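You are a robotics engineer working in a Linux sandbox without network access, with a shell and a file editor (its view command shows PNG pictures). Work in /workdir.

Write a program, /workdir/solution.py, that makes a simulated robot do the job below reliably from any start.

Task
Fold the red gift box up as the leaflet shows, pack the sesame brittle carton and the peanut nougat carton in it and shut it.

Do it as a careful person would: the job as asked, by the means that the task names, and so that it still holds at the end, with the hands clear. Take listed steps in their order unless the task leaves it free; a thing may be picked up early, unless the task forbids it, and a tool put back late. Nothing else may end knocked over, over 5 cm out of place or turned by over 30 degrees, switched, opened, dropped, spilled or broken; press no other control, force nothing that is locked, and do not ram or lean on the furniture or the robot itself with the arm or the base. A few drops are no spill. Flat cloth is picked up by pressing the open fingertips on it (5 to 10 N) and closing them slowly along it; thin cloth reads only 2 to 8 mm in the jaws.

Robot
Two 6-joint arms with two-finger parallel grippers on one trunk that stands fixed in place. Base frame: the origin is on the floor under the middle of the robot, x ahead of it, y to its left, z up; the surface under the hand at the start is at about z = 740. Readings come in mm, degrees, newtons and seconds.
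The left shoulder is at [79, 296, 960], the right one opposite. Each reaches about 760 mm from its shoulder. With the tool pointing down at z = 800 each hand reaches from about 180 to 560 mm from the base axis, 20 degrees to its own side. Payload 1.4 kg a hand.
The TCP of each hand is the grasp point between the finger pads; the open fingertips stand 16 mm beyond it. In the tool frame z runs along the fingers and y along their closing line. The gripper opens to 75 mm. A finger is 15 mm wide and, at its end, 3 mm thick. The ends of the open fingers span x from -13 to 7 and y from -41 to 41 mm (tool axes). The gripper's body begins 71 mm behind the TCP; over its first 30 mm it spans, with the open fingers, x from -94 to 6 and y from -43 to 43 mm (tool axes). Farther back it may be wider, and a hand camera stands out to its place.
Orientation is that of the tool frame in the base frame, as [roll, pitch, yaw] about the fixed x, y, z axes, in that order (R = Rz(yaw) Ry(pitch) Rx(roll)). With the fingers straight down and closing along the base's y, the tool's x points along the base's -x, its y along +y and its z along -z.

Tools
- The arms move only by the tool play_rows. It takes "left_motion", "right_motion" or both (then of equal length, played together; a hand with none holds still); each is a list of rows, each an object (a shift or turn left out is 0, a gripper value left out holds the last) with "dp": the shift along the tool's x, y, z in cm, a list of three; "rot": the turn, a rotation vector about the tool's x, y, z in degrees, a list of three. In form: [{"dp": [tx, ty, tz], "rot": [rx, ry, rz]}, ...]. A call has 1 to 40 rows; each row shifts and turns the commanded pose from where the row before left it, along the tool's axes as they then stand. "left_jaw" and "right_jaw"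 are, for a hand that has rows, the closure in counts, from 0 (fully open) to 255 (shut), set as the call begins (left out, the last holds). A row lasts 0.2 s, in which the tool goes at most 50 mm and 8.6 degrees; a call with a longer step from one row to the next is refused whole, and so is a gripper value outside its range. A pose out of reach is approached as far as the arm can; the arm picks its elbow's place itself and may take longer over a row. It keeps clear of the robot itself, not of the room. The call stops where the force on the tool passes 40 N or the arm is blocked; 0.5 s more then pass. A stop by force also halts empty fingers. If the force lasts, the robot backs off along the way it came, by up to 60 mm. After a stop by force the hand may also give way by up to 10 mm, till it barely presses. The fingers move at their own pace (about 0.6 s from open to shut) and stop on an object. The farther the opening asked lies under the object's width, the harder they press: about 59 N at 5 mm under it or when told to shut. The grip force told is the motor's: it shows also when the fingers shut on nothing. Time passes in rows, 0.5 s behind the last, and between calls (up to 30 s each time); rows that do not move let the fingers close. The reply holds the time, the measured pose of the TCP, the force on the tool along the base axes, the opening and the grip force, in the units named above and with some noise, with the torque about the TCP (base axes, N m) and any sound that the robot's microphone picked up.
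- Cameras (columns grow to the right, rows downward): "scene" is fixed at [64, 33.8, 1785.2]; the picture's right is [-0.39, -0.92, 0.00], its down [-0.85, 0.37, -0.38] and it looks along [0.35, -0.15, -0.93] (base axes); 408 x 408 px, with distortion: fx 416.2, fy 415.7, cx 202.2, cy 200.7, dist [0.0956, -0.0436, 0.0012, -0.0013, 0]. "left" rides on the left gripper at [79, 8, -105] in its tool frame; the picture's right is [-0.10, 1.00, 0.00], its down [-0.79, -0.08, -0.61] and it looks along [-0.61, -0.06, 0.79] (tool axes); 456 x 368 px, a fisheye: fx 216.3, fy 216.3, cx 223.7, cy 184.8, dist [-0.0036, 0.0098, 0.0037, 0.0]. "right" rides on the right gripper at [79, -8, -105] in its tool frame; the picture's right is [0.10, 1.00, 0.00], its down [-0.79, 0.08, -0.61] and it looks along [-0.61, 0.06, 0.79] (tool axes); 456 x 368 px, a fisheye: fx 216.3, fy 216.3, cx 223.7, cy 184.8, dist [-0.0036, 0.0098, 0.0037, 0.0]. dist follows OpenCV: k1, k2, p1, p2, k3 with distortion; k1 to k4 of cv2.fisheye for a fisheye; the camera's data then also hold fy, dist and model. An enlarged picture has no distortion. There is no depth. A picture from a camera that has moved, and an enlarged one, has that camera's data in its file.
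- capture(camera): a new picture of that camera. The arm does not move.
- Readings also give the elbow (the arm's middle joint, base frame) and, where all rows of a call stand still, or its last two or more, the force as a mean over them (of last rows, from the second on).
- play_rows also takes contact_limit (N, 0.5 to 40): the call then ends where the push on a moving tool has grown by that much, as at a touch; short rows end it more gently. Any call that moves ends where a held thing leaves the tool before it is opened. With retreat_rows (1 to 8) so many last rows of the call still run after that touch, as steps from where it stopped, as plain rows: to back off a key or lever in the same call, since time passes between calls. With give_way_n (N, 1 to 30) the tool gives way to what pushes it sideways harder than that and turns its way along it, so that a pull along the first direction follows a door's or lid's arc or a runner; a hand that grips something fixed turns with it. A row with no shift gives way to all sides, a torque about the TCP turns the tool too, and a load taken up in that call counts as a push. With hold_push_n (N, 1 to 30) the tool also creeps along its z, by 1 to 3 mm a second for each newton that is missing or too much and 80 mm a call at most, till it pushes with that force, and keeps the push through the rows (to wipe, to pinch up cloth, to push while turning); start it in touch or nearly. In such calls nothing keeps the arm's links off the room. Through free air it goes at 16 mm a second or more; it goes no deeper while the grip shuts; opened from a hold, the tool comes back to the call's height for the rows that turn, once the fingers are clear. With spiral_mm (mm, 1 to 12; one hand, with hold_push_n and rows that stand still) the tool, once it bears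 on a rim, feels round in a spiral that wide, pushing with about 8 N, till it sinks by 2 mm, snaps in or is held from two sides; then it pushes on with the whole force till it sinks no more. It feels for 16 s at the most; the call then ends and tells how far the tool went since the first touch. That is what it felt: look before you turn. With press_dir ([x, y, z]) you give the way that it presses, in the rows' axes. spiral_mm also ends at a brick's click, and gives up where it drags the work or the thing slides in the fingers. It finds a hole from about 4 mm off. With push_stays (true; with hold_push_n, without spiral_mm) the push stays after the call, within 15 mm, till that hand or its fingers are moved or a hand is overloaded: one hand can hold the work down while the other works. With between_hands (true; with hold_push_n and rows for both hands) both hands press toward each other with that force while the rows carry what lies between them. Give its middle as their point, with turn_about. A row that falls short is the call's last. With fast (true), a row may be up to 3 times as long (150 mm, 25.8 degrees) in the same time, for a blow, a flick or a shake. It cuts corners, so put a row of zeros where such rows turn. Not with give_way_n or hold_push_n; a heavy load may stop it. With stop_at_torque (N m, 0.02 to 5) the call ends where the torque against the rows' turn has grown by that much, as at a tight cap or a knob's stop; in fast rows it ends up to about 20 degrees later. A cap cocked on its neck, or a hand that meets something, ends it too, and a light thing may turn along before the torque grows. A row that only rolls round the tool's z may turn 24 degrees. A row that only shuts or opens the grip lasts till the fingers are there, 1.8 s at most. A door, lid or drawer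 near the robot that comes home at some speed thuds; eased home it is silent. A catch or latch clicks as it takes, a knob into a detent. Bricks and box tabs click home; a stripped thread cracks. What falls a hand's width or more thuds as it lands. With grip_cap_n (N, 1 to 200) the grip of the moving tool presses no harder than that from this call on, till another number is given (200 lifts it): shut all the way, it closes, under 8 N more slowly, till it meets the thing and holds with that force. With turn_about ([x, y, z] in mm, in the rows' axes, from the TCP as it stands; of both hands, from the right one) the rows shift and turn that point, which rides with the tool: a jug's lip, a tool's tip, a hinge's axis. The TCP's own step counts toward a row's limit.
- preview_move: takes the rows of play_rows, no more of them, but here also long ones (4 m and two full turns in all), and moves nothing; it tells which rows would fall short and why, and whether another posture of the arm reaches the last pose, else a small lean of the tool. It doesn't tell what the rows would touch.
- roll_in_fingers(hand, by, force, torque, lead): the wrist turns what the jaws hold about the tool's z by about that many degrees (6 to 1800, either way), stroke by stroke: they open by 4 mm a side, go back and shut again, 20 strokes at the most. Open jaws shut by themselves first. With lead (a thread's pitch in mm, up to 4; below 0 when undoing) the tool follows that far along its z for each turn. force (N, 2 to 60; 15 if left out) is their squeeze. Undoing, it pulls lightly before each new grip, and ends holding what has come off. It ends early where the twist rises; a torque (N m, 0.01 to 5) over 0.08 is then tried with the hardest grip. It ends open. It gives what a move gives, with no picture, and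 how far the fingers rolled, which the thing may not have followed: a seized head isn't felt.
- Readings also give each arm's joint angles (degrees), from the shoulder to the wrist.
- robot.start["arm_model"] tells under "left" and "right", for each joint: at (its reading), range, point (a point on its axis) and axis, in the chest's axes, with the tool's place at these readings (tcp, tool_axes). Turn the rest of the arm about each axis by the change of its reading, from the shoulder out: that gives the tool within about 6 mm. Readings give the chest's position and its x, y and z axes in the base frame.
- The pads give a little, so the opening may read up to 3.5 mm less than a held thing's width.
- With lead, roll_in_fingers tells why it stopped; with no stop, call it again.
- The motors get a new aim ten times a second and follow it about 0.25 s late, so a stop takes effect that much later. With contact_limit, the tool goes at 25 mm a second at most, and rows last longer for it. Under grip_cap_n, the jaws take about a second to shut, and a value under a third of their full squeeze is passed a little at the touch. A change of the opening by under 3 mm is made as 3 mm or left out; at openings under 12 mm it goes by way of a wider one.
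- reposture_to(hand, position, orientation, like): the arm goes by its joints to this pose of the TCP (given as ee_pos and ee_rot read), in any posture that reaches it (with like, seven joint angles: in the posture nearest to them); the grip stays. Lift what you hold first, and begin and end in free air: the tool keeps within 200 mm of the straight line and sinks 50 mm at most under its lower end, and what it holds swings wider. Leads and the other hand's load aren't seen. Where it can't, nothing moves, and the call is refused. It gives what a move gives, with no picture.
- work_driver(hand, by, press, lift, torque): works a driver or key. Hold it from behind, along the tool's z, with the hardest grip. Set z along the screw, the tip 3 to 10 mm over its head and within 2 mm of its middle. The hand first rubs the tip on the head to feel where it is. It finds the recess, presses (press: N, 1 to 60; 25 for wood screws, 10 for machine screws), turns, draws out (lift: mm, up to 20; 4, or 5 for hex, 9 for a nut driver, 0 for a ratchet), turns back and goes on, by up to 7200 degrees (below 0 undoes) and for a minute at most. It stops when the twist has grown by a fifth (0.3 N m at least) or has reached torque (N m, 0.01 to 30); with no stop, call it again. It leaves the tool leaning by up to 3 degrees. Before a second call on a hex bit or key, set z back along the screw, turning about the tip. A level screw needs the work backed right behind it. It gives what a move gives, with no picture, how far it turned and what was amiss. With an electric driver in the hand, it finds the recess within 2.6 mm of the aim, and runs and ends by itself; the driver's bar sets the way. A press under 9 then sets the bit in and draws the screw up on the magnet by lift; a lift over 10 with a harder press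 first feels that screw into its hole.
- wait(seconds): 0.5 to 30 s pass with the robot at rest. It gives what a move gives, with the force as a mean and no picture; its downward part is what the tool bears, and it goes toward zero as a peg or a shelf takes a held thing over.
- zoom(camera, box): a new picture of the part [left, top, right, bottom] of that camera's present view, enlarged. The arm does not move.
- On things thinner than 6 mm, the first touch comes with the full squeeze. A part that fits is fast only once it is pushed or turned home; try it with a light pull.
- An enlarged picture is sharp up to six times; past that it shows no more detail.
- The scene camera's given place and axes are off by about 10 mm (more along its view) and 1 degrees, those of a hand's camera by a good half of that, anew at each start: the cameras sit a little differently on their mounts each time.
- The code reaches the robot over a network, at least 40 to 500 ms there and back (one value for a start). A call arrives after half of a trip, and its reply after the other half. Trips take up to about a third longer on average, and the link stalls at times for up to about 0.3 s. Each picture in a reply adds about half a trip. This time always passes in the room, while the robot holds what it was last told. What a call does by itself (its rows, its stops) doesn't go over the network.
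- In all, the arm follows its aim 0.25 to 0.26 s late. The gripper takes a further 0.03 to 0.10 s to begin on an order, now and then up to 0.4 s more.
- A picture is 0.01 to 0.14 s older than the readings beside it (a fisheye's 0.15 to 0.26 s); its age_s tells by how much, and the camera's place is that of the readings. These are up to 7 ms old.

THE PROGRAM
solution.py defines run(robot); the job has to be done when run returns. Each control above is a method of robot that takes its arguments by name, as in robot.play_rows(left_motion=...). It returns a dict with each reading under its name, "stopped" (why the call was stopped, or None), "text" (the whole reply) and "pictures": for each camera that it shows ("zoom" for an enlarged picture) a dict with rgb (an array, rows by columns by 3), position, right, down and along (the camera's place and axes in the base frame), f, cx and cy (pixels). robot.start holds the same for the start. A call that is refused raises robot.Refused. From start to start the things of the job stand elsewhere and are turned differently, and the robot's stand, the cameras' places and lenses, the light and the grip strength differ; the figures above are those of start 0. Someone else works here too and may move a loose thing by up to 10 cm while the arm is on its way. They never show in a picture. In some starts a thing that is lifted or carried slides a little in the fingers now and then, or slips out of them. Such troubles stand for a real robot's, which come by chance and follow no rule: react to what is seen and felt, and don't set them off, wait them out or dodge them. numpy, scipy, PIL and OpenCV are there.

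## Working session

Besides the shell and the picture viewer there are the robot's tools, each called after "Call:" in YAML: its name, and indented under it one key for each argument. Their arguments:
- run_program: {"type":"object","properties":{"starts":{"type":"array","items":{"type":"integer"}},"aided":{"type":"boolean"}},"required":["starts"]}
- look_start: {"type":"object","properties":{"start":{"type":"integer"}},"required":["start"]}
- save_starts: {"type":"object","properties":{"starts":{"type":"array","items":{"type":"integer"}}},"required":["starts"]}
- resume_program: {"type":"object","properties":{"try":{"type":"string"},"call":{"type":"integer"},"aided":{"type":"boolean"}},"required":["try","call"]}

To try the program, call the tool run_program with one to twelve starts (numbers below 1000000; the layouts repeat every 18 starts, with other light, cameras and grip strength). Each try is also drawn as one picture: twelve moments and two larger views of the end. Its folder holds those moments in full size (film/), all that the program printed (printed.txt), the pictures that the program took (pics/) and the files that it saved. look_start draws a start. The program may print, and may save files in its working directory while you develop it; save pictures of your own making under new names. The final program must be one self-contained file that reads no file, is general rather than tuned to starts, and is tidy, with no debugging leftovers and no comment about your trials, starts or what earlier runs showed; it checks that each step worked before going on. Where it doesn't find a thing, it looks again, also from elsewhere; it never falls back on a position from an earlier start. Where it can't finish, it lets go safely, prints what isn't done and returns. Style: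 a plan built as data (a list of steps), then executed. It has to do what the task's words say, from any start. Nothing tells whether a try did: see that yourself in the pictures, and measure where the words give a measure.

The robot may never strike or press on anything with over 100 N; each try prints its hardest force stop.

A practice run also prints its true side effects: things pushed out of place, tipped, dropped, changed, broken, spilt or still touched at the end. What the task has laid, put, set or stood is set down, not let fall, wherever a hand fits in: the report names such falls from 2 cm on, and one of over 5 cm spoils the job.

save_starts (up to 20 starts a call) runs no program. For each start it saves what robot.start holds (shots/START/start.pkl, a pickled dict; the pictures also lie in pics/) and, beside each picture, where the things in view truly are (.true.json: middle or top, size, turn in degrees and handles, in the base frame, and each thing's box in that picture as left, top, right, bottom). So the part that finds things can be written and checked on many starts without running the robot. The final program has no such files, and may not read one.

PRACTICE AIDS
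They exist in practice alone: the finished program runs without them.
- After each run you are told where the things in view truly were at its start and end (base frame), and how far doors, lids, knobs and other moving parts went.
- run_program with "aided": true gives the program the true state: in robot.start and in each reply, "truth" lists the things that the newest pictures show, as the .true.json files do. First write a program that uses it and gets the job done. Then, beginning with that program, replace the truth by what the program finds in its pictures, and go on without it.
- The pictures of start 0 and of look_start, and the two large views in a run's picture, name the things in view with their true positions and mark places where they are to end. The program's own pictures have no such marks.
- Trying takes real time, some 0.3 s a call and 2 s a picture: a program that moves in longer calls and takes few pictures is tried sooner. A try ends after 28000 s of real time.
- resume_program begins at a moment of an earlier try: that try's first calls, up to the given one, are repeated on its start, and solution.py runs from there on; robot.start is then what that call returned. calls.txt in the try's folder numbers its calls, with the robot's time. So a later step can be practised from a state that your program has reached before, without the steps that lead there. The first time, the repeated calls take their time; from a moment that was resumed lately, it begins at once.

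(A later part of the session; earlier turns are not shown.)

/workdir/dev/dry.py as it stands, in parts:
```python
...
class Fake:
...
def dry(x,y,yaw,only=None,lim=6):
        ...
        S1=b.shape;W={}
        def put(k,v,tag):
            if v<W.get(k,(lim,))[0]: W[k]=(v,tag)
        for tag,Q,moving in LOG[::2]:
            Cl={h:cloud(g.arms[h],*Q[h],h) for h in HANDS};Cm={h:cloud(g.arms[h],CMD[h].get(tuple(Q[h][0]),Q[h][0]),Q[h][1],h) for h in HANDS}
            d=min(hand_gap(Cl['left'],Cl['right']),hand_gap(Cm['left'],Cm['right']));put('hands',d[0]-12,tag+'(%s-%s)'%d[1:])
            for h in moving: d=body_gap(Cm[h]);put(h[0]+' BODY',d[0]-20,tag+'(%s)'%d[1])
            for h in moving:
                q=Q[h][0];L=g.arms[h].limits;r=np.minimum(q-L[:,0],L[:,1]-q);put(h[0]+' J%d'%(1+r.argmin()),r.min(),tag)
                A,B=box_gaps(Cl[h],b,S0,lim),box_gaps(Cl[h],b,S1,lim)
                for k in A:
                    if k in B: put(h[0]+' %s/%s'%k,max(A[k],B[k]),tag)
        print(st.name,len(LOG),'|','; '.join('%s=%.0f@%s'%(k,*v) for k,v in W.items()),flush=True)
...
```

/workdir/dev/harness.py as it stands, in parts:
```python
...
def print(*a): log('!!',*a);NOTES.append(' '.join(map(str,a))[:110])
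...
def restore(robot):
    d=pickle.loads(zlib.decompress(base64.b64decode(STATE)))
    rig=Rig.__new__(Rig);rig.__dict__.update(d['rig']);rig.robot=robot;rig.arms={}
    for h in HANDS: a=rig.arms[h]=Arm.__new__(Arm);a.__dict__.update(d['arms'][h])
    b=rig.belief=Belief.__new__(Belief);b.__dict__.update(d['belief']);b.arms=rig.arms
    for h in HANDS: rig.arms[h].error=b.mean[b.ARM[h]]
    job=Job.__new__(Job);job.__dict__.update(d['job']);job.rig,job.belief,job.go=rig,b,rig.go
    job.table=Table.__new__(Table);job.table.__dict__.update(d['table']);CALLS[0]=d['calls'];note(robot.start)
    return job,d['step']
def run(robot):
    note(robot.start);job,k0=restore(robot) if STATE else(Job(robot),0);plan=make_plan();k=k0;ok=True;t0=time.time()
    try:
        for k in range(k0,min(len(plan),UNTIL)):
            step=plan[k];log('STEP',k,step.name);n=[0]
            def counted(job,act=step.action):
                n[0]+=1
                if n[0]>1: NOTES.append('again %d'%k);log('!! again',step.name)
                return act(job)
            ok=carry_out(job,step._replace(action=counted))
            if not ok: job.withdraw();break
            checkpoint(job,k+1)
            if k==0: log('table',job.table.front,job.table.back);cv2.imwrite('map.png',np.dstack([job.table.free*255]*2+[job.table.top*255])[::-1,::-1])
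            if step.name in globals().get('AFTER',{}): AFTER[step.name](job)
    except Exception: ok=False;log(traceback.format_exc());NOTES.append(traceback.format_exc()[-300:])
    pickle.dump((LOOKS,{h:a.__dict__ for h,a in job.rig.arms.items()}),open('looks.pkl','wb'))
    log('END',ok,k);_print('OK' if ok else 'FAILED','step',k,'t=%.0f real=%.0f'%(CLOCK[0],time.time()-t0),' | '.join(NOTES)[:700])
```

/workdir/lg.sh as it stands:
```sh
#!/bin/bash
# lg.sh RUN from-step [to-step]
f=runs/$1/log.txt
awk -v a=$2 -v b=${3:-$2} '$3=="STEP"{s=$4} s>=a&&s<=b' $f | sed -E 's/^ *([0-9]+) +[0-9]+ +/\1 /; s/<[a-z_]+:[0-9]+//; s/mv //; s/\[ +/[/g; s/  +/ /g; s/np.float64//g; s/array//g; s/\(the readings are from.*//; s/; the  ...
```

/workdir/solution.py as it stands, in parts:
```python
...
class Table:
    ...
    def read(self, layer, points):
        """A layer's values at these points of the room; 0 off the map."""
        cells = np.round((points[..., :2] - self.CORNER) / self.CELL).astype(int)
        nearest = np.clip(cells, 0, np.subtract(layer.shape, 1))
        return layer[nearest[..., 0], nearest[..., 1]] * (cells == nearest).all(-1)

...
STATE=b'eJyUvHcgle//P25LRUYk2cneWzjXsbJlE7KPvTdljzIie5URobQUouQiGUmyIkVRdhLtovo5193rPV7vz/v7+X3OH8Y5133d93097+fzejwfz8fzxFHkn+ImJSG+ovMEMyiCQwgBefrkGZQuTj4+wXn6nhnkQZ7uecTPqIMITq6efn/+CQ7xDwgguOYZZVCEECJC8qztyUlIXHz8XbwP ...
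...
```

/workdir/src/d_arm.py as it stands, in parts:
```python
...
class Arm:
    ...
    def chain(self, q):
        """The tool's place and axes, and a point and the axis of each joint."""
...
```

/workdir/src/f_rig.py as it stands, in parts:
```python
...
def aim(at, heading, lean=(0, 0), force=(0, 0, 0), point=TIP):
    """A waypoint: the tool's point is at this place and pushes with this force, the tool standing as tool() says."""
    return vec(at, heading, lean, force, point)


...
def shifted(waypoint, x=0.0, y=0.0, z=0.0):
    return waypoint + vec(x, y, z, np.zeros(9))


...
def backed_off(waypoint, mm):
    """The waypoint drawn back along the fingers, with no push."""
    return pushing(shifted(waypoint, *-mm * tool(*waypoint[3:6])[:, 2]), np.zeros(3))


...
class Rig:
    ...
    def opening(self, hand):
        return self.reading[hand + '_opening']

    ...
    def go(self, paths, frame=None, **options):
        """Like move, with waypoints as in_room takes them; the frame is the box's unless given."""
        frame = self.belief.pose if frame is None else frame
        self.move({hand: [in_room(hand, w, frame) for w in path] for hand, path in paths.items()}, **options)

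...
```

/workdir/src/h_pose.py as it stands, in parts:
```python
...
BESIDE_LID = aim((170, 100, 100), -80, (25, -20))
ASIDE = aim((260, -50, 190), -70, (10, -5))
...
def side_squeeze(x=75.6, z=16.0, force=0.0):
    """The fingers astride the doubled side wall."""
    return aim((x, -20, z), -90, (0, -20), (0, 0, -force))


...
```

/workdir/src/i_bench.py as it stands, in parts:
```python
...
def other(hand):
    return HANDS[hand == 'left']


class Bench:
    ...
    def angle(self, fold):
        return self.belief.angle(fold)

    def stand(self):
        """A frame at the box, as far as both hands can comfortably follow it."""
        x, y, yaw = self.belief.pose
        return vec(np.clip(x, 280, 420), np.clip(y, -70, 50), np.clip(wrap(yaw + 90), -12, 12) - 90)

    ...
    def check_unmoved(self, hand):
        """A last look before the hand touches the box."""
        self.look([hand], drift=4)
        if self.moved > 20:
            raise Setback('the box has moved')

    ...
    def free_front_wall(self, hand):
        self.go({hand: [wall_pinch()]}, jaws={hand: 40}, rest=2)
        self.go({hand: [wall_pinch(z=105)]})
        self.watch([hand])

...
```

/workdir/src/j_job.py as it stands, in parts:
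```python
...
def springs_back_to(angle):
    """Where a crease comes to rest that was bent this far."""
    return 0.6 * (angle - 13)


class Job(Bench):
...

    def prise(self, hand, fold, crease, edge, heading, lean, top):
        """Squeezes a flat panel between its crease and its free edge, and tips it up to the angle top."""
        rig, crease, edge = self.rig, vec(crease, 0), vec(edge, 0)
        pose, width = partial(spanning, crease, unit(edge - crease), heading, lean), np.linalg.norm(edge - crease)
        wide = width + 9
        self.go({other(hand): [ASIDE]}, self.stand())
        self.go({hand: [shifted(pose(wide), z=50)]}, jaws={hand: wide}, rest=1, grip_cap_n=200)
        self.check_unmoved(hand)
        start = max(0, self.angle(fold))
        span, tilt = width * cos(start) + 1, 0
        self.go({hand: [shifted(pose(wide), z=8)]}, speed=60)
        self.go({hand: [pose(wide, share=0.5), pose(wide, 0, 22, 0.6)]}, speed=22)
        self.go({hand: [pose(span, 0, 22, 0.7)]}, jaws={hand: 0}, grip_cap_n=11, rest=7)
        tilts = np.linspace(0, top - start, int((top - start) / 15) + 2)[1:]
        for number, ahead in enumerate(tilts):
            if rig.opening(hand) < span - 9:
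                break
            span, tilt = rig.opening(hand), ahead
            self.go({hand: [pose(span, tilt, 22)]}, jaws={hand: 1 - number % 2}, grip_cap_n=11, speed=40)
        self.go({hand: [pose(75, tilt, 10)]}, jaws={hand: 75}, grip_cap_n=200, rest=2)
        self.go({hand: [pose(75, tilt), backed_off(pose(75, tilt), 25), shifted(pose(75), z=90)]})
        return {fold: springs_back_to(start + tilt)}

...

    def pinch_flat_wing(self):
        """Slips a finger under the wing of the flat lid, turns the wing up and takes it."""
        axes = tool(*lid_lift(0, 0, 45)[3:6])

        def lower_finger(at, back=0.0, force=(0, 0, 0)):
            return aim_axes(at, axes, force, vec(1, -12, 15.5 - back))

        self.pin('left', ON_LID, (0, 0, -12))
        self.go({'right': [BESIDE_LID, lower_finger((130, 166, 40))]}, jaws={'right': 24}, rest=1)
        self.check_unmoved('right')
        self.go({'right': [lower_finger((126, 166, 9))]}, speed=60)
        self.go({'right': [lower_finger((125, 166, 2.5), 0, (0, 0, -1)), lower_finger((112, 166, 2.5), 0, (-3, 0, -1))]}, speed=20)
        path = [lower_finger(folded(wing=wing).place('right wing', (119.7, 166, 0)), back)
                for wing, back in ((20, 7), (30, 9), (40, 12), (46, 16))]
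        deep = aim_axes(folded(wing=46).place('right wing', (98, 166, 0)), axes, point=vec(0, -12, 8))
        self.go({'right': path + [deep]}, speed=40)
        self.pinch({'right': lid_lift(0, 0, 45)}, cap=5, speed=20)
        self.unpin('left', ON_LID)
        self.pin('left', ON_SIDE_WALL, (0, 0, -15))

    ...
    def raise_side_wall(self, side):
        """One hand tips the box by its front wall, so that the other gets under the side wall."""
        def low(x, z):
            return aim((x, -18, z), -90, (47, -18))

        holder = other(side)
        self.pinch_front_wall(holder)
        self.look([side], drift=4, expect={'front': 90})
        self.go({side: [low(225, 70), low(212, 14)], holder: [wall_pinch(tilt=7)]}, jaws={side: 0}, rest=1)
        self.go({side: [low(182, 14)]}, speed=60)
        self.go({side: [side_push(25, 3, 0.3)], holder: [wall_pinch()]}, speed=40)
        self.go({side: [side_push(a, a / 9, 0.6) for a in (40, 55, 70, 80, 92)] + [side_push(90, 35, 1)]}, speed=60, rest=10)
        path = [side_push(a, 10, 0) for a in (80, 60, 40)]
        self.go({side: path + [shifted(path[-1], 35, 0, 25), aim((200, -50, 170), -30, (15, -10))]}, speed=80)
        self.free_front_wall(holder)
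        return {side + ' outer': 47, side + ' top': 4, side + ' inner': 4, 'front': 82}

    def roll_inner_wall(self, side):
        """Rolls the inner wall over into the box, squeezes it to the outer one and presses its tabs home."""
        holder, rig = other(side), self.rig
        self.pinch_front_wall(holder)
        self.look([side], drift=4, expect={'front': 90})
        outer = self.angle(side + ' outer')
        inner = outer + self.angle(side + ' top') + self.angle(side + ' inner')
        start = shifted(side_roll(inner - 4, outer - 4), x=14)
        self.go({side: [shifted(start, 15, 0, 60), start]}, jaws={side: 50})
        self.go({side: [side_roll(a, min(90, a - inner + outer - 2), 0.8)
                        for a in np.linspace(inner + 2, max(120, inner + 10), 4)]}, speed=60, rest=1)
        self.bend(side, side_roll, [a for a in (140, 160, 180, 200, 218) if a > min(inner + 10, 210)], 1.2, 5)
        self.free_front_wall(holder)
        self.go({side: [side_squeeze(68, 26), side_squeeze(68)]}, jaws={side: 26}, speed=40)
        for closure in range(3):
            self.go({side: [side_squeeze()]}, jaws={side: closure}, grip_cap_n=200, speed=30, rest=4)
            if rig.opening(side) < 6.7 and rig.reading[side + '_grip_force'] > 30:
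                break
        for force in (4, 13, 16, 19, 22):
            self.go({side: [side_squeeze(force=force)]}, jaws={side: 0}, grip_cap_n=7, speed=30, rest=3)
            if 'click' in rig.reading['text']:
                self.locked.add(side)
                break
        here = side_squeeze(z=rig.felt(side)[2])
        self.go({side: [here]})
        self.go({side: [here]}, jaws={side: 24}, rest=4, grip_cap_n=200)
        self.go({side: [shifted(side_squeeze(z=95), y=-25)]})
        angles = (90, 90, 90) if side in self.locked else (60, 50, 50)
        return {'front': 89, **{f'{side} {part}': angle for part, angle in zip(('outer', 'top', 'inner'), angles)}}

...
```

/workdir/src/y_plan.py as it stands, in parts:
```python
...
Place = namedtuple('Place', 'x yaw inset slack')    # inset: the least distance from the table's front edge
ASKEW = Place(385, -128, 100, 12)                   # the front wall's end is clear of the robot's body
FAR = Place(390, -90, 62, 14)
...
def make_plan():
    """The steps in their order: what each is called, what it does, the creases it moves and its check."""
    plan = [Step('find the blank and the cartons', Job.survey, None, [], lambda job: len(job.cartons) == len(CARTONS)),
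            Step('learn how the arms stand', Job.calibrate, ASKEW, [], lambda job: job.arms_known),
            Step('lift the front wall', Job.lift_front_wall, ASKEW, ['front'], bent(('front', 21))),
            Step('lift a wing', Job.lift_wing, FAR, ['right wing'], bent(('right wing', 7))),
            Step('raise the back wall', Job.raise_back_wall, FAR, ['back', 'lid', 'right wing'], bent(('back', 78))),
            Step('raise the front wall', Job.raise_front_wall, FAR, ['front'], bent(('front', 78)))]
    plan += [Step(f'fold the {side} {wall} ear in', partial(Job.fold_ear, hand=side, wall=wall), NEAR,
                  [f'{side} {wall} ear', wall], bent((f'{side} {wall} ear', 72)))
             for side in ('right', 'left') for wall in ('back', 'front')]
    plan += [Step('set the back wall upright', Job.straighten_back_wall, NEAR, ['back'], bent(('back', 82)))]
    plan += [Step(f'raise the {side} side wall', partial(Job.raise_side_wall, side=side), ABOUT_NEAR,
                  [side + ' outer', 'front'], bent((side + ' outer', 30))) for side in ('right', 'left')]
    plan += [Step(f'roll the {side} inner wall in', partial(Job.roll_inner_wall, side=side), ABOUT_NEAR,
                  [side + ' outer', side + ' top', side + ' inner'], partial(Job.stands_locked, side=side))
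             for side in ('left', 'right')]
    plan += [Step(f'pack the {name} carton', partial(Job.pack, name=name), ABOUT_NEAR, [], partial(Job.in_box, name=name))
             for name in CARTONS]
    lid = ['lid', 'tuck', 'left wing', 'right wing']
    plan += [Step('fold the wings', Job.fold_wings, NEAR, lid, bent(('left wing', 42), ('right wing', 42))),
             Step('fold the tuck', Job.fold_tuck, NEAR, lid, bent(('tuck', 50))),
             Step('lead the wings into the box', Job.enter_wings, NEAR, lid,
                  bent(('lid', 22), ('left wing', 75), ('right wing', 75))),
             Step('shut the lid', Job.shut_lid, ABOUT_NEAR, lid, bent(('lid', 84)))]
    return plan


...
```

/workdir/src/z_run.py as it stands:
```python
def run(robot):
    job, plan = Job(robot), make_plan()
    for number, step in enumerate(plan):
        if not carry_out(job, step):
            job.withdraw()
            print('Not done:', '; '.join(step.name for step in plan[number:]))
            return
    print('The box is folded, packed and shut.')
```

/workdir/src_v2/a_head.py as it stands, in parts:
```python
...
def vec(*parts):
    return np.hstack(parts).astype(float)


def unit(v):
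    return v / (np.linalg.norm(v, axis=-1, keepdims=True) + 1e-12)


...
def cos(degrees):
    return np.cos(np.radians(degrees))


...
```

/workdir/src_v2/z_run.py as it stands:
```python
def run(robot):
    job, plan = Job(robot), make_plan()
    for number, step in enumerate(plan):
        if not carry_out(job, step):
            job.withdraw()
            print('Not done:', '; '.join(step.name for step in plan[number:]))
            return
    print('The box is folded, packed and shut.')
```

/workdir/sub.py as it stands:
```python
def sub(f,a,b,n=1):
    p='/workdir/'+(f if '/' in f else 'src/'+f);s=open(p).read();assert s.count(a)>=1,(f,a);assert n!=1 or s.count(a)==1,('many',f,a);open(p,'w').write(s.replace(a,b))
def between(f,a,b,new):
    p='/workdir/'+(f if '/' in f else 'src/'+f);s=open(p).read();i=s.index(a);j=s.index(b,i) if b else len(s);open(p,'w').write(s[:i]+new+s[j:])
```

```bash
cd /workdir; W=190 ./lg.sh 064_start14 13 | head -40; ls runs | tail -8; cat dev/k2.py
```

```text
351 STEP 13 roll the left inner wall in
352 pinch_front_wall:1431 r[46 -55 100] d[2 -1 -4] F[1 -2 0] o40.0 
353 pinch_front_wall:1432 r[46 -55 37] d[1 0 -3] F[1 1 2] o40.0 
354 pinch:1423 r[46 -54 37] d[3 0 -4] F[0 -2 1] o1.4 g54 
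355 look roll_inner_wall:1625 l 0.93 [351.1 -7.5 270.7] (347 -9 -90) back=75/75 lid=-25 lo=46/46 lt=2/7* li=8/1* lfe=83/87 lbe=81 ro=45/44 rt=2/6 ri=4/1 rbe=82/81 rw=23/23
356 roll_inner_wall:1629 l[-192 -18 57] d[0 1 -3] F[-1 1 2] o49.7 
357 roll_inner_wall:1630 l[-84 -18 90] d[-1 -1 -4] F[-3 -2 -1] o49.7 
358 bend:1481 l[-72 -18 82] d[-2 -1 -6] F[-3 -1 1] o49.7 
359 bend:1481 l[-64 -19 71] d[-3 -1 -4] F[-3 -2 1] o49.7 
360 bend:1481 l[-60 -19 59] d[-3 0 -3] F[-3 -2 2] o49.7 
361 bend:1481 l[-61 -19 45] d[1 2 0] F[-2 -2 3] o49.7 
362 bend:1481 l[-66 -19 34] d[4 3 0] F[0 1 3] o49.7 
363 free_front_wall:1436 r[46 -54 37] d[2 2 -2] F[-2 2 -1] o40.3 
364 free_front_wall:1437 r[46 -54 105] d[3 1 -3] F[-1 0 -2] o40.3 
365 watch:1161 r[150 -40 150] d[1 3 1] F[-1 1 0] o75.1 
366 roll_inner_wall:1634 l[-68 -20 16] d[4 5 12] F[-2 -2 11] o26.5 g3 
367 roll_inner_wall:1636 l[-76 -20 16] d[8 6 10] F[2 -2 4] o5.0 g54 
368 roll_inner_wall:1640 l[-76 -20 16] d[10 7 10] F[1 0 8] o8.3 g10 
369 roll_inner_wall:1640 l[-76 -20 16] d[9 6 9] F[0 0 13] o7.9 g8 
370 roll_inner_wall:1640 l[-76 -20 16] d[7 5 1] F[2 1 10] o7.6 g6 
371 roll_inner_wall:1640 l[-76 -20 16] d[3 2 -6] F[2 1 8] o7.6 g5 
372 roll_inner_wall:1640 l[-76 -20 16] d[3 2 -6] F[1 1 9] o7.4 g4 ["left hand out of reach, approached as far as the arm can: row 1 (row 1: the arm would meet the robot's body; short by 5.0 
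374 !! roll the left inner wall in: a move fell short (out of reach)
375 withdraw:1230 l[-73 -18 10] d[2 1 1] F[-1 -1 0] o27.5 
376 withdraw:1234 l[-74 -35 57] d[-2 -4 -3] F[0 0 -2] o27.5 
377 withdraw:1235 l[-74 -35 160] d[-2 -3 -2] F[-2 -2 -2] o27.5 
378 watch:1161 l[-150 -40 150] d[0 2 2] F[1 2 0] o75.1 r[150 -40 150] d[-1 -1 0] F[0 0 0] o75.1 
382 look find_box:1195 lr 0.17 [355.6 10.5 271.5] (314 29 -100 tilt 59) front=85/79* back=75/76 lid=-25 lo=54/52 lt=2/28* li=8/70* lfe=83/84 lbe=81/80 ro=45/41 rt=12/5* ri=8/1* rfe=87/83 rbe
382 look find_box:1195 lr 0.17 [356.6 20. 269.7] (314 29 -100 tilt 59) front=81/79 back=75/76 lid=-25 lo=52/52 lt=4/28* li=12/70* lfe=83/84 lbe=81/80 ro=45/41 rt=13/5* ri=9/1* rfe=87/83 rbe=
383 watch:1161 l[-170 -70 190] d[-1 -2 -4] F[-2 -1 -1] o75.1 r[170 -70 190] d[0 -1 1] F[0 1 -2] o75.1 
385 look find_box:1195 lr 0.26 [366.1 1.5 265.5] (314 29 -100 tilt 59) front=82/79 back=75/76 lid=-25 lo=52/52 lt=-12/28* li=16/70* lfe=83/84 lbe=81/80 ro=45/41 rt=15/5* ri=30/1* rfe=87/83 r
385 look find_box:1195 lr 0.25 [367.6 0.8 263.7] (314 29 -100 tilt 59) front=81/79 back=75/76 lid=-25 lo=52/52 lt=-11/28* li=14/70* lfe=83/84 lbe=81/80 ro=45/41 rt=15/5* ri=30/1* rfe=87/83 r
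386 watch:1161 l[-200 -40 210] d[-1 -2 -2] F[0 -2 -1] o75.1 r[200 -40 210] d[1 -2 -2] F[0 -1 -1] o75.1 
388 look find_box:1195 lr 0.34 [360.1 -2.2 267.7] (314 29 -100 tilt 59) front=75/79 back=75 lid=-25 lo=56/52 lt=-9/28* li=14/70* lfe=83/84 lbe=81/80 ro=45/41 rt=17/5* ri=31/1* rfe=87/83 rbe=
388 look find_box:1195 lr 0.35 [359.3 -2. 268.1] (314 29 -100 tilt 59) front=75/79 back=75 lid=-25 lo=56/52 lt=-9/28* li=14/70* lfe=83/84 lbe=81/80 ro=45/41 rt=19/5* ri=31/1* rfe=87/83 rbe=8
389 watch:1161 l[-190 10 190] d[1 -1 0] F[0 2 1] o75.1 r[190 10 190] d[1 0 2] F[0 1 1] o75.1 
391 look find_box:1195 lr 0.15 [351.1 4.5 270.7] (314 29 -100 tilt 59) front=80/79 back=75 lid=-25 lo=50/52 lt=6/28* li=30/70* lfe=83/84 lbe=81/80 ro=45/41 rt=17/5* ri=27/1* rfe=87/83 rbe=83
391 look find_box:1195 lr 0.15 [351.1 9. 268.7] (314 29 -100 tilt 59) front=81/79 back=75 lid=-25 lo=49/52 lt=2/28* li=38/70* lfe=83/84 lbe=81/80 ro=45/41 rt=15/5* ri=27/1* rfe=87/83 rbe=83/
391 !! roll the left inner wall in: the box was not found
392 watch:1161 l[-150 -40 150] d[0 0 2] F[0 1 1] o75.1 r[150 -40 150] d[1 0 1] F[-1 1 0] o75.1 
060_start14
061_start1
062_start1
063_start1
064_start0
064_start1
064_start14
065_start0

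def spanlift(job,h,edge,out,heading,lx,radius,G,D,steps,ly=2.,speed=40,peek=True):
    rig=job.rig;out=vec(out,0);lean=lx*vec(cos(heading),sin(heading));op=radius+4
    def at(angle,z=0.,down=0.,share=.5,opening=op,shift=0.):
        rot=turn(np.cross(out,UP),angle-ly)@tool(heading,*lean);point=lowest(heading,lean)
        side=-np.sign(tool(heading)[:,1]@out);point[1]=side*(opening/2+2)*(2*share-1)
        return aim_axes(vec(edge,1.6*share+z)-((opening+4)*share-2-shift)*out,rot,(0,0,-down),point)
    wide=min(75,op+10);job.go({other(h):[ASIDE]},job.stand())
    job.go({h:[at(0,45,0,.5,wide,5)]},jaws={h:wide},rest=1,grip_cap_n=200);job.look([h],drift=4)
    job.go({h:[at(0,8,0,.5,wide,5)]},speed=60)
    job.go({h:[at(0,0,0,.5,wide,5),at(0,0,D,.6,wide,5)]},speed=22)
    job.go({h:[at(0,0,D,.7)]},jaws={h:0},grip_cap_n=G,rest=7)
    o=[rig.opening(h)];op=rig.opening(h)
    if op>radius-12:
        for a in steps:
            job.go({h:[at(a,0,D,1,op)]},speed=speed);o.append(rig.opening(h))
            if peek: rig.call('capture',camera='scene');log('   ',a,rig.opening(h),rig.reading[h+'_grip_force'],tangles(),tbox())
            if rig.opening(h)<op-8: break
    else: a=0
    job.go({h:[at(a,0,3,1,op)]},speed=speed)
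    job.go({h:[at(a,0,0,1,op)]},jaws={h:75},rest=3,grip_cap_n=200)
    job.go({h:[backed_off(at(a,5,0,1,op),40),at(0,90)]})
    job.watch();rig.call('capture',camera='scene');log('RES',h,lx,G,D,ly,np.round(o,1),tangles(),tbox());NOTES.append('%s %s'%(np.round(o),tangles()))
def run(robot):
    job,_=restore(robot);rig=job.rig;job.place=ASKEW
    try:
        for G,D,steps in((8,20,(6,12)),(5,14,(6,12)),(12,24,(6,12)),(8,20,(8,16,24,32,40,50))):
            job.look(drift=8);spanlift(job,'right',(24,-111.8),(0,-1),0,10,58.3,G,D,steps)
        job.look(drift=8,expect={'front':20});job.place=FAR;job.arrange()
        spanlift(job,'right',(119.7,174),(1,0),-90,30,49.7,8,20,(8,16,24,32,40))
        job.look(drift=8,expect={'right wing':12})
        spanlift(job,'left',(119.7,174),(1,0),-90,30,49.7,8,20,(40,),peek=False)
    except Exception: log(traceback.format_exc());NOTES.append(traceback.format_exc()[-300:])
    _print(' | '.join(NOTES)[:900])
```

```bash
cd /workdir; ls -t dev | head -60 | tr '\n' ' '; grep -l "click" dev/*.py; grep -l click runs/0[0-5]*/printed.txt | tr '\n' ' '
```

```text
s4.py harness.py jo.py dry.py k2.py s1.py s3.py k1.py s2.py clear.py topv.py fitbody2.py fitbody3.py bound.pkl fitbody.py probe.py prev.py dry2.sh t_find2.py t_find.py col.py j4.py dev.py j3.py pl.py j2.py j1.py i6.py i5.py i4.py i3.py i2.py i1.py h5.py plan.py h4.py h3.py h2.py h1.py g8.py g7.py g6.py g5.py g4.py g3.py g2.py g1.py f6.py f5.py f4.py ot.py f3.py f2.py f1.py armfit4.py armfit3.py armfit2.py armfit.py vt.py vis.py dev/dev.py
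dev/dry.py
dev/prev.py
runs/046_start14/printed.txt runs/047_start14/printed.txt runs/048_start14/printed.txt runs/049_start14/printed.txt 
```

```bash
cd /workdir; cat dev/i3.py | head -70; echo ------; for r in 046 047 048 049; do echo == $r; grep -n -B8 -A4 click runs/${r}_start14/printed.txt | cut -c1-220 | head -34; done
```

```text
def run(robot):
    g,_=restore(robot);b=g.belief
    upright_back(g,-1);look(g,'left')
    pinch_wall(g,1);sgo(g,-1,None,[PANEL(1),PANEL(70),mir(HOME,-1)],speed=100,rest=1);look(g,'right',3,1)
    raise_side(g,1);b.assume('right top',2,2);look(g,'right',3,1);free_wall(g,1);look(g,'left');checkpoint(g,'outer1')
    pinch_wall(g,-1);look(g,'left',3,1);raise_side(g,-1);b.assume('left top',2,2);look(g,'left',3,1);checkpoint(g,'outer2')
    roll_side(g,-1);checkpoint(g,'inner1')
------
== 046
1-0 200 [ 72.9 -17.1  24. ] t=436  front=88.2 back=84.6 lid=-27.4 lo=89.8 lt=73.1 li=107.1 lfe=89.5 rt=7.3 ri=1.2 rfe=85.7 rbe=84.0 ([386.0, -6.0, 741.0], -87.0, 0)
2-      lo[-79.1   0.1  30. ] lt[-76.1  -0.   60. ] li[-74.1   0.9  32. ] op 6.3 7.9 39.4 0.1
3-3 200 [ 73.7 -17.   23.7] t=438  front=88.2 back=84.5 lid=-27.4 lo=89.8 lt=73.3 li=106.9 lfe=89.5 rt=7.3 ri=1.2 rfe=85.7 rbe=83.9 ([386.0, -5.0, 741.0], -87.0, 0)
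4-      lo[-78.1   0.1  30. ] lt[-76.1  -0.   60. ] li[-73.1  -0.2  32. ] op 6.3 7.7 39.4 0.1
5-5 7 [ 74.1 -17.4  23.3] t=440  front=88.2 back=84.5 lid=-27.4 lo=89.8 lt=73.7 li=106.6 lfe=89.5 rt=7.3 ri=1.2 rfe=85.7 rbe=83.9 ([386.0, -5.0, 741.0], -87.0, 0)
6-      lo[-78.1   0.1  30. ] lt[-76.1  -0.   60. ] li[-74.1  -0.1  32. ] op 6.3 7.6 39.4 0.0
7-12 7 [ 74.6 -18.   22.3] t=443  front=88.2 back=84.5 lid=-27.4 lo=89.6 lt=82.6 li=97.8 lfe=89.5 rt=7.3 ri=1.2 rfe=85.7 rbe=83.9 ([386.0, -5.0, 741.0], -87.0, 0)
8-      lo[-78.1   0.1  30. ] lt[-76.1  -0.   59. ] li[-74.1  -0.1  31. ] op 6.5 7.8 39.4 0.1
9:   >> 297 None ['heard: click, click']
10-16 7 [ 75.1 -18.9  21. ] t=445  front=88.2 back=86.5 lid=-27.4 lo=89.6 lt=88.7 li=91.8 lfe=89.5 rt=7.3 ri=1.2 rfe=85.7 rbe=83.9 ([386.0, -5.0, 742.0], -87.0, 0)
11-      lo[-78.1   0.1  30. ] lt[-76.1  -0.   59. ] li[-74.1  -0.1  31. ] op 6.5 8.7 39.4 0.1
12-19 7 [ 75.5 -18.9  20.4] t=448  front=88.2 back=86.7 lid=-27.4 lo=89.6 lt=88.7 li=91.8 lfe=89.5 rt=7.3 ri=1.2 rfe=85.7 rbe=83.9 ([386.0, -5.0, 742.0], -87.0, 1)
13-      lo[-79.1   0.1  30. ] lt[-77.1   0.   59. ] li[-74.1  -0.1  31. ] op 6.5 8.5 39.4 0.1
== 047
1-squeeze 5.8 36.4
2-press 4 [ 74.  -17.2  23.6] 6.3 8.4
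3-press 13 [ 74.6 -17.8  22.6] 6.3 9.1
4:   >> 288 None ['heard: click, click']
5-press 17 [ 75.4 -18.7  21. ] 6.5 9.3
6-open t=446  front=88.2 back=86.8 lid=-27.5 lo=89.6 lt=88.1 li=92.3 lfe=89.5 ro=46.1 rt=7.3 ri=1.2 rfe=85.6 ([387.0, -5.0, 741.0], -87.0, 0)
7-rest t=450  front=88.2 lid=-27.5 lo=89.6 lt=88.1 li=92.3 ro=46.1 rt=7.3 ri=1.2 rfe=85.6 rbe=83.9 rw=23.3 ([387.0, -5.0, 741.0], -87.0, 0)
8- look  left 0.97/128 [383.8  -4.  -87. ] ([387.0, -5.0, 741.0], -87.0, 0) | front=87.4(1.3) back=87.0(1.0) lid=-27.3(1.4) lo=89.6(1.5) lt=88.1(1.5) li=92.3(1.5) lfe=89.5(1.5) lbe=89.6(1.5) ro=46.1(1.5) rt=7.3(1.5) rfe=
== 048
21-press 22 [ 72.4 -20.   16.1] 6.1 19.5
22-open t=493  front=89.9 back=87.4 lid=-28.0 lo=89.5 lt=87.8 li=92.0 ro=89.5 rt=84.6 ri=94.6 rfe=89.5 rbe=89.5 rw=23.2 ([386.0, -1.0, 741.0], -86.0, 0)
23-rest t=497  front=89.9 lid=-28.0 lo=89.5 lt=87.8 li=92.0 ro=89.5 rt=84.6 ri=94.6 rfe=89.5 rbe=89.5 rw=23.2 ([386.0, -1.0, 741.0], -86.0, 0)
24- look  right 0.97/208 [384.9  -1.5 -86.2] ([386.0, -1.0, 741.0], -86.0, 0) | front=89.7(1.0) back=87.6(0.8) lid=-27.6(1.1) lo=89.4(1.4) lt=87.8(1.5) li=92.0(1.5) lfe=89.5(1.6) lbe=89.5(1.5) ro=89.7(1.4) rt=84.6(1.5) r
25-CHECKPOINT inner2 call 337 t=497
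26-grip 37.4 16.7
27- look  left 0.77/152 [386.5   0.7 -86.6] ([386.0, -1.0, 741.0], -86.0, 0) | front=89.6(0.8) back=87.3(0.7) lid=-26.9(1.0) lo=90.1(0.3) lt=87.9(1.6) li=92.0(1.6) lfe=89.5(1.6) lbe=89.5(1.6) ro=89.2(1.2) rt=84.6(1.6) ri
28-over t=516  front=89.9 back=87.4 lid=-28.0 lo=89.5 lt=87.8 li=92.0 ro=89.5 rt=84.6 ri=94.6 rbe=89.5 rw=23.2 ([386.0, -1.0, 741.0], -86.0, 0)
29:   >> 348 None ['heard: click, click']
30-[-1.  27.5 13.3] 17.05417689812205
31-packed t=525  front=89.9 back=88.9 lid=-28.0 lo=89.6 lt=87.8 li=92.0 ro=89.5 rt=91.3 ri=88.0 rbe=89.5 rw=23.2 ([388.0, -4.0, 741.0], -88.0, 0)
32-sesame brittle carton [-4.2 23.2 10. ] 182.0 0
33-grip 37.3 16.4
== 049
1-squeeze 5.6 53.9
2-press 4 [ 71.  -16.2  19.3] 6.1 9.1
3-press 13 [ 71.5 -17.4  17.7] 6.3 9.3
4:   >> 327 None ['heard: click, click']
5-press 16 [ 72.  -18.1  16.4] 6.3 9.8
6-open t=489  front=90.2 back=89.0 lid=-28.1 lo=89.6 lt=87.9 li=92.1 ro=89.6 rt=89.2 ri=91.2 rfe=89.5 rbe=89.5 rw=23.3 ([384.0, -1.0, 741.0], -86.0, 0)
7-rest t=493  front=90.2 lid=-28.1 lo=89.6 lt=87.9 li=92.1 ro=89.6 rt=89.2 ri=91.2 rfe=89.5 rbe=89.5 rw=23.3 ([384.0, -1.0, 741.0], -86.0, 0)
8- look  right 0.98/194 [383.6  -1.  -86.4] ([384.0, -1.0, 741.0], -86.0, 0) | front=90.0(1.0) back=89.5(0.8) lid=-27.6(1.1) lo=89.5(1.4) lt=87.9(1.5) li=92.1(1.5) lfe=89.5(1.6) lbe=89.5(1.5) ro=89.7(1.5) rt=89.2(1.5) ri
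```

```bash
cd /workdir; grep -n "def roll_side" -A34 dev/*.py | cut -c1-230 | tail -80
```

```text
dev/dev.py:310:def roll_side(g,s):
dev/dev.py-311-    b=g.belief;side=HN[s];al=b.angle(side+' outer');b.assume(side+' top',4,3);b.assume(side+' inner',4,3)
dev/dev.py-312-    w=P_roll(b,al+4,al-4);w[0]+=14;u=w.copy();u[:3]+=[15,0,60]
dev/dev.py-313-    sgo(g,s,[u,w],jaw=50)
dev/dev.py-314-    sgo(g,s,[P_roll(b,t,min(90,t-10),.8) for t in(al+10,80,100,120)],speed=60,rest=1);see(g,s,'120')
dev/dev.py-315-    sbend(g,s,lambda t:P_roll(b,t),(140,160,180,200,218),1.2,top=5,extra=lambda:see(g,s))
dev/dev.py-316-    free_wall(g,s);see(g,s,'free')
dev/dev.py-317-def geo(g,*names):
dev/dev.py-318-    t=TRUTH['red gift box'];R=turn(UP,t['yaw']);c=vec(t['centre'])*[1,1,0]+[0,0,740]
dev/dev.py-319-    print('     ',' '.join('%s%s'%(short(n),(vec(TRUTH[n]['centre'])-c)@R) for n in names if n in FRESH),'op',g.reading['left_opening'],g.reading['left_grip_force'],g.reading['right_opening'],g.reading['right_grip_f
dev/dev.py-320-def lock(g,s):
dev/dev.py-321-    side=HN[s];N=[side+n for n in(' outer',' top',' inner')]
dev/dev.py-322-    W=lambda x=75.6,z=16,f=0:aim([x,-20,z],-90,(0,-20),(0,0,-f))
dev/dev.py-323-    sgo(g,s,[W(68,26),W(68)],jaw=26,speed=40)
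dev/dev.py-324-    for k in range(3):
dev/dev.py-325-        sgo(g,s,[W()],jaw=k,grip_cap_n=200,speed=30,rest=4);print('squeeze',g.reading[side+'_opening'],g.reading[side+'_grip_force'])
dev/dev.py-326-        if g.reading[side+'_opening']<6.7 and g.reading[side+'_grip_force']>30: break
dev/dev.py-327-    for f in(4,13,16,19,22):
dev/dev.py-328-        sgo(g,s,[W(f=f)],jaw=0,grip_cap_n=7,speed=30,rest=3);print('press',f,stip(g,s),g.reading[side+'_opening'],g.reading[side+'_grip_force'])
dev/dev.py-329-        if 'click' in g.reading['text']: break
dev/dev.py-330-    z=stip(g,s)[2]
dev/dev.py-331-    sgo(g,s,[W(z=z)]);sgo(g,s,[W(z=z)],jaw=24,rest=4);see(g,s,'open')
dev/dev.py-332-    sgo(g,s,[aim([75.6,-45,95],-90,(0,-20)),HOME],rest=1);see(g,s,'rest')
dev/dev.py-333-def pack(g,name,y,lean):
dev/dev.py-334-    t=TRUTH[name];c=vec(t['centre']);hd=t['yaw'];n=g.natural('left',c)-10;hd=n+wrap(hd-n,180)
dev/dev.py-335-    pt=TIP-[0,0,2];A=lambda z:aim([c[0],c[1],740+z],hd,14*vec(cos(hd),sin(hd)),point=pt)
dev/dev.py-336-    g.go(left=[aim([-240,-30,130],180)],speed=150);g.move({'left':[A(130),A(40)]},jaws={'left':66},speed=150);g.move({'left':[A(9)]},speed=50,rest=1)
dev/dev.py-337-    g.jaws(20,left=0);print('grip',g.reading['left_opening'],g.reading['left_grip_force'])
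dev/dev.py-338-    g.move({'left':[A(110)]})
dev/dev.py-339-    B=lambda z,y=y,l=lean:aim_axes([0,y,z],turn((1,0,0),-l)@tool(180,-14,0),point=pt)
dev/dev.py-340-    z0=1.6+9*cos(lean)+20*abs(sin(lean))+1
dev/dev.py-341-    g.go(left=[B(120,-30,0)+vec(-240,np.zeros(11)),B(95,0,0)],rest=1,speed=150);look(g,'left',2,1);g.go(left=[B(72,y*.8),B(45),B(z0+8)],speed=60);g.go(left=[B(z0)],speed=20,rest=1);print(tip(g,'left',pt),z0)
dev/dev.py-342-    g.go(left=[B(z0)],jaws={'left':47},rest=3);g.go(left=[B(45,y*.8),B(70,y*.4,lean/2),B(110,0,0)],speed=80,rest=1);see(g,-1,'packed')
dev/dev.py-343-    tb=TRUTH['red gift box'];t=TRUTH[name];print(name,(vec(t['centre'])-tb['centre'])@turn(UP,tb['yaw']),t['yaw']-tb['yaw'],t.get('tilt'))
dev/dev.py-344-#POSES
```

```bash
cd /workdir; cat > /tmp/e1.py <<'EOF'
import sys;sys.path.insert(0,'/workdir')
from sub import *
between('j_job.py',"    def prise(","    def pinch_flat_wing",'''    def prise(self, hand, fold, crease, edge, heading, lean, top, press, grip):
        """Squeezes a flat panel between its crease and its free edge, and tips it up to the angle top."""
        rig, crease, edge = self.rig, vec(crease, 0), vec(edge, 0)
        pose, width = partial(spanning, crease, unit(edge - crease), heading, lean), np.linalg.norm(edge - crease)
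        wide = width + 9
        self.go({other(hand): [ASIDE]}, self.stand())
        self.go({hand: [shifted(pose(wide), z=50)]}, jaws={hand: wide}, rest=1, grip_cap_n=200)
        self.check_unmoved(hand)
        start = max(0, self.angle(fold))
        span, tilt = width * cos(start) + 1, 0
        self.go({hand: [shifted(pose(wide), z=8)]}, speed=60)
        self.go({hand: [pose(wide, share=0.5), pose(wide, 0, press, 0.6)]}, speed=22)
        self.go({hand: [pose(wide, 0, press, 0.6)]}, jaws={hand: 0}, grip_cap_n=grip, rest=7)
        tilts = np.linspace(0, top - start, int((top - start) / 15) + 2)[1:]
        for number, ahead in enumerate(tilts):
            if rig.opening(hand) < span - 9:
                break
            span, tilt = rig.opening(hand), ahead
            self.go({hand: [pose(span, tilt, press)]}, jaws={hand: 1 - number % 2}, grip_cap_n=grip, speed=40)
        self.go({hand: [pose(75, tilt, press / 2)]}, jaws={hand: 75}, grip_cap_n=200, rest=2)
        self.go({hand: [pose(75, tilt), backed_off(pose(75, tilt), 25), shifted(pose(75), z=90)]})
        return {fold: springs_back_to(start + tilt)}

    def lift_front_wall(self):
        return self.prise('right', 'front', (-24, -53.5), (-24, -111.8), 0, 12, 52, 18, 10)

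    def lift_wing(self):
        self.go({'right': [BESIDE_LID]})
        expected = self.prise('right', 'right wing', (70, 174), (119.7, 174), -90, 34, 30, 14, 7)
        self.go({'right': [BESIDE_LID]})
        return expected

''')
sub('y_plan.py',"ASKEW = Place(385,","ASKEW = Place(370,")
sub('y_plan.py',"Job.lift_wing, FAR","Job.lift_wing, ASKEW")
sub('j_job.py','''        self.free_front_wall(holder)
        self.go({side: [side_squeeze(68, 26), side_squeeze(68)]}, jaws={side: 26}, speed=40)
''','''        self.go({side: [side_squeeze(68, 24)]}, jaws={side: 26}, speed=40)
        self.go({side: [side_squeeze(73, 17)]}, jaws={side: 12}, speed=40)
''')
sub('j_job.py','''        self.go({side: [shifted(side_squeeze(z=95), y=-25)]})
''','''        self.go({side: [shifted(side_squeeze(z=95), y=-25)]})
        self.free_front_wall(holder)
''')
sub('h_pose.py',"return aim((x, -20, z), -90, (0, -20), (0, 0, -force))","return aim((x, -20, z), -90, (0, -14), (0, 0, -force))")
sub('dev/dry.py',"put(h[0]+' J%d'%(1+r.argmin()),r.min(),tag)","put(h[0]+' J%d'%(1+r.argmin()),r.min(),tag);put(h[0]+' ELBOW-35',q[2]-35,tag);put(h[0]+' 70-LAG',70-np.linalg.norm(g.arms[h].chain(q)[0]-g.arms[h].chain(CMD[h].get(tuple(q),q))[0]),tag)")
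EOF
python3 /tmp/e1.py; bash dev/dry2.sh 312,0,0/390,0,0 lift roll 2>&1 | cut -c1-330
```

```text
=== box 312.0 0.0 0.0
lift the front wall 85 | r 70-LAG=-6@prise:1506
lift a wing 99 | r 70-LAG=6@prise:1506
roll the left inner wall in 94 | ; hands=2@free_front_wall:1437(j5-j5)
roll the right inner wall in 93 | ; hands=2@free_front_wall:1437(j5-j5)
=== box 390.0 0.0 0.0
lift the front wall 85 | r 70-LAG=-9@prise:1506
lift a wing 99 | r 70-LAG=1@prise:1506
roll the left inner wall in 94 | ; hands=2@free_front_wall:1437(j5-j5)
roll the right inner wall in 93 | ; hands=2@free_front_wall:1437(j5-j5)
```

```bash
cd /workdir; cat > build.py <<'EOF'
import sys,glob,base64,zlib,pickle,argparse
a=argparse.ArgumentParser();a.add_argument('mode');a.add_argument('--ck',default='');a.add_argument('--until',type=int,default=99);a.add_argument('--peek',default='');a.add_argument('--extra');a=a.parse_args()
s=''.join(open(f).read() for f in sorted(glob.glob('/workdir/src/[a-y]_*.py')))
if a.mode=='final': s+=open('/workdir/src/z_run.py').read()
else:
    cks=[]
    for c in filter(None,a.ck.split(',')):
        r,k=c.split(':');k,*u=k.split('-');f=glob.glob('/workdir/runs/%s/ck_%02d.pkl'%(r,int(k)))[0];ck=open(f,'rb').read();d=pickle.loads(ck);print('resume',f.split('/')[-2],'call',d['calls'])
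        R=d['rig']['reading'];cks.append((list(map(float,list(R['left_joint angles'])+list(R['right_joint angles']))),int(u[0]) if u else a.until,base64.b64encode(zlib.compress(ck))))
    s+='UNTIL=%d;PEEK=%r\nSTATES=%r\n'%(a.until,[p for p in a.peek.split(',') if p],cks)
    s+=open('/workdir/dev/harness.py').read()
    for e in filter(None,(a.extra or '').split(',')): s+=open('/workdir/dev/%s.py'%e).read()
compile(s,'solution.py','exec');open('/workdir/solution.py','w').write(s)
EOF
python3 - <<'EOF'
from sub import *
sub('dev/harness.py',"""    d=pickle.loads(zlib.decompress(base64.b64decode(STATE)))
""","""    global UNTIL
    _,UNTIL,state=min(STATES,key=lambda s:np.abs(vec(robot.start['left_joint angles'],robot.start['right_joint angles'])-s[0]).sum())
    d=pickle.loads(zlib.decompress(base64.b64decode(state)))
""")
sub('dev/harness.py',"restore(robot) if STATE else","restore(robot) if STATES and robot.start['clock']>1 else")
EOF
python3 build.py dev --ck 064_start14:13 --peek roll_inner_wall,pack,fold_wings,fold_tuck,enter_wings,shut_lid
```

```text
resume 064_start14 call 351
```

Call:
resume_program:
  try: "064_start14"
  call: 351
  aided: true

```text
start 14: the program ran to its end; ended at 902 s after 182 calls; force stops 0; side effects: none; picture: runs/066_start14/film.png
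truly, at the start (base frame, mm): red gift box middle [423.0, 9.0, 741.0], turned -83.0 degrees; sesame brittle carton middle [407.0, 272.0, 749.0], turned 161.0 degrees; red gift box inside top [427.0, 9.0, 742.0], turned -83.0 degrees; peanut nougat carton middle [515.0, 231.0, 749.0], turned -90.0 degrees; price ticket middle [436.0, -440.0, 768.0], turned -90.0 degrees; ticket rest middle [435.0, -440.0, 749.0], turned -90.0 degrees; catch cup middle [385.0, -549.0, 757.0], turned -82.0 degrees; wheel housing middle [515.0, -540.0, 783.0], turned -96.0 degrees; red gift box left inner wall middle [403.0, 177.0, 741.0], turned to 0.0 degrees (shut 90.0, open 0.0); red gift box left wall top middle [406.0, 147.0, 741.0], turned to 0.0 degrees (shut 90.0, open 0.0); red gift box left front ear middle [331.0, 98.0, 741.0], turned to -0.0 degrees (shut 90.0, open 0.0); red gift box left outer wall middle [410.0, 116.0, 741.0], turned to -0.0 degrees (shut 90.0, open 0.0); green lead middle [422.0, 440.0, 742.0]; dispenser stand middle [483.0, -680.0, 790.0], turned -90.0 degrees; red gift box left back ear middle [491.0, 117.0, 741.0], turned to 0.0 degrees (shut 90.0, open 0.0); red gift box front wall middle [342.0, -1.0, 741.0], turned to 0.0 degrees (shut 90.0, open 0.0)
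truly, at the end (base frame, mm): red gift box middle [339.0, 7.0, 741.0], turned -89.0 degrees; sesame brittle carton middle [402.0, 319.0, 749.0], turned 180.0 degrees; red gift box inside top [343.0, 7.0, 742.0], turned -89.0 degrees; peanut nougat carton middle [551.0, 266.0, 749.0], turned -30.0 degrees; red gift box right inner wall middle [342.0, -137.0, 805.0], turned to 1.0 degrees (shut 90.0, open 0.0); red gift box left inner wall middle [337.0, 131.0, 780.0], turned to 79.1 degrees (shut 90.0, open 0.0); red gift box right wall top middle [342.0, -116.0, 782.0], turned to 5.8 degrees (shut 90.0, open 0.0); red gift box left front ear middle [307.0, 85.0, 770.0], turned to 83.5 degrees (shut 90.0, open 0.0); red gift box right front ear middle [309.0, -72.0, 770.0], turned to 83.9 degrees (shut 90.0, open 0.0); red gift box right outer wall middle [341.0, -93.0, 761.0], turned to 42.1 degrees (shut 90.0, open 0.0); red gift box right lid wing middle [437.0, -82.0, 844.0], turned to 22.5 degrees (shut 90.0, open 0.0); red gift box left outer wall middle [338.0, 114.0, 747.0], turned to 11.4 degrees (shut 90.0, open 0.0); red gift box left back ear middle [377.0, 87.0, 774.0], turned to 80.2 degrees (shut 90.0, open 0.0); red gift box left lid wing middle [441.0, 100.0, 839.0], turned to 0.0 degrees (shut 90.0, open 0.0); red gift box right back ear middle [379.0, -72.0, 774.0], turned to 80.4 degrees (shut 90.0, open 0.0); red gift box front wall middle [285.0, 6.0, 770.0], turned to 87.0 degrees (shut 90.0, open 0.0)
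truly, parts that move: red gift box left inner wall turns from 90 (shut) to 0 (open) degrees: 0 at the start, -0.3 to 133.2 on the way, 79.1 at the end; red gift box left wall top turns from 90 (shut) to 0 (open) degrees: 0 at the start, -0.4 to 61.1 on the way, 30.1 at the end; red gift box left front ear turns from 90 (shut) to 0 (open) degrees: -0 at the start, -7.9 to 162.1 on the way, 83.5 at the end; red gift box left outer wall turns from 90 (shut) to 0 (open) degrees: -0 at the start, -1.7 to 90.5 on the way, 11.4 at the end; red gift box left back ear turns from 90 (shut) to 0 (open) degrees: 0 at the start, -11.9 to 156.4 on the way, 80.2 at the end; red gift box front wall turns from 90 (shut) to 0 (open) degrees: 0 at the start, 0 to 144.9 on the way, 87 at the end; red gift box right front ear turns from 90 (shut) to 0 (open) degrees: -0 at the start, -7.9 to 163.1 on the way, 83.9 at the end; red gift box right inner wall turns from 90 (shut) to 0 (open) degrees: 0 at the start, 0 to 13.4 on the way, 1 at the end
FAILED step 13 t=902 real=363 roll the left inner wall in: a move fell short (stopped in row 2 (left hand): the held thing left the tool; th | again 13 | roll the left inner wall in: a move fell short (out of reach) | again 13 | again 13
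```

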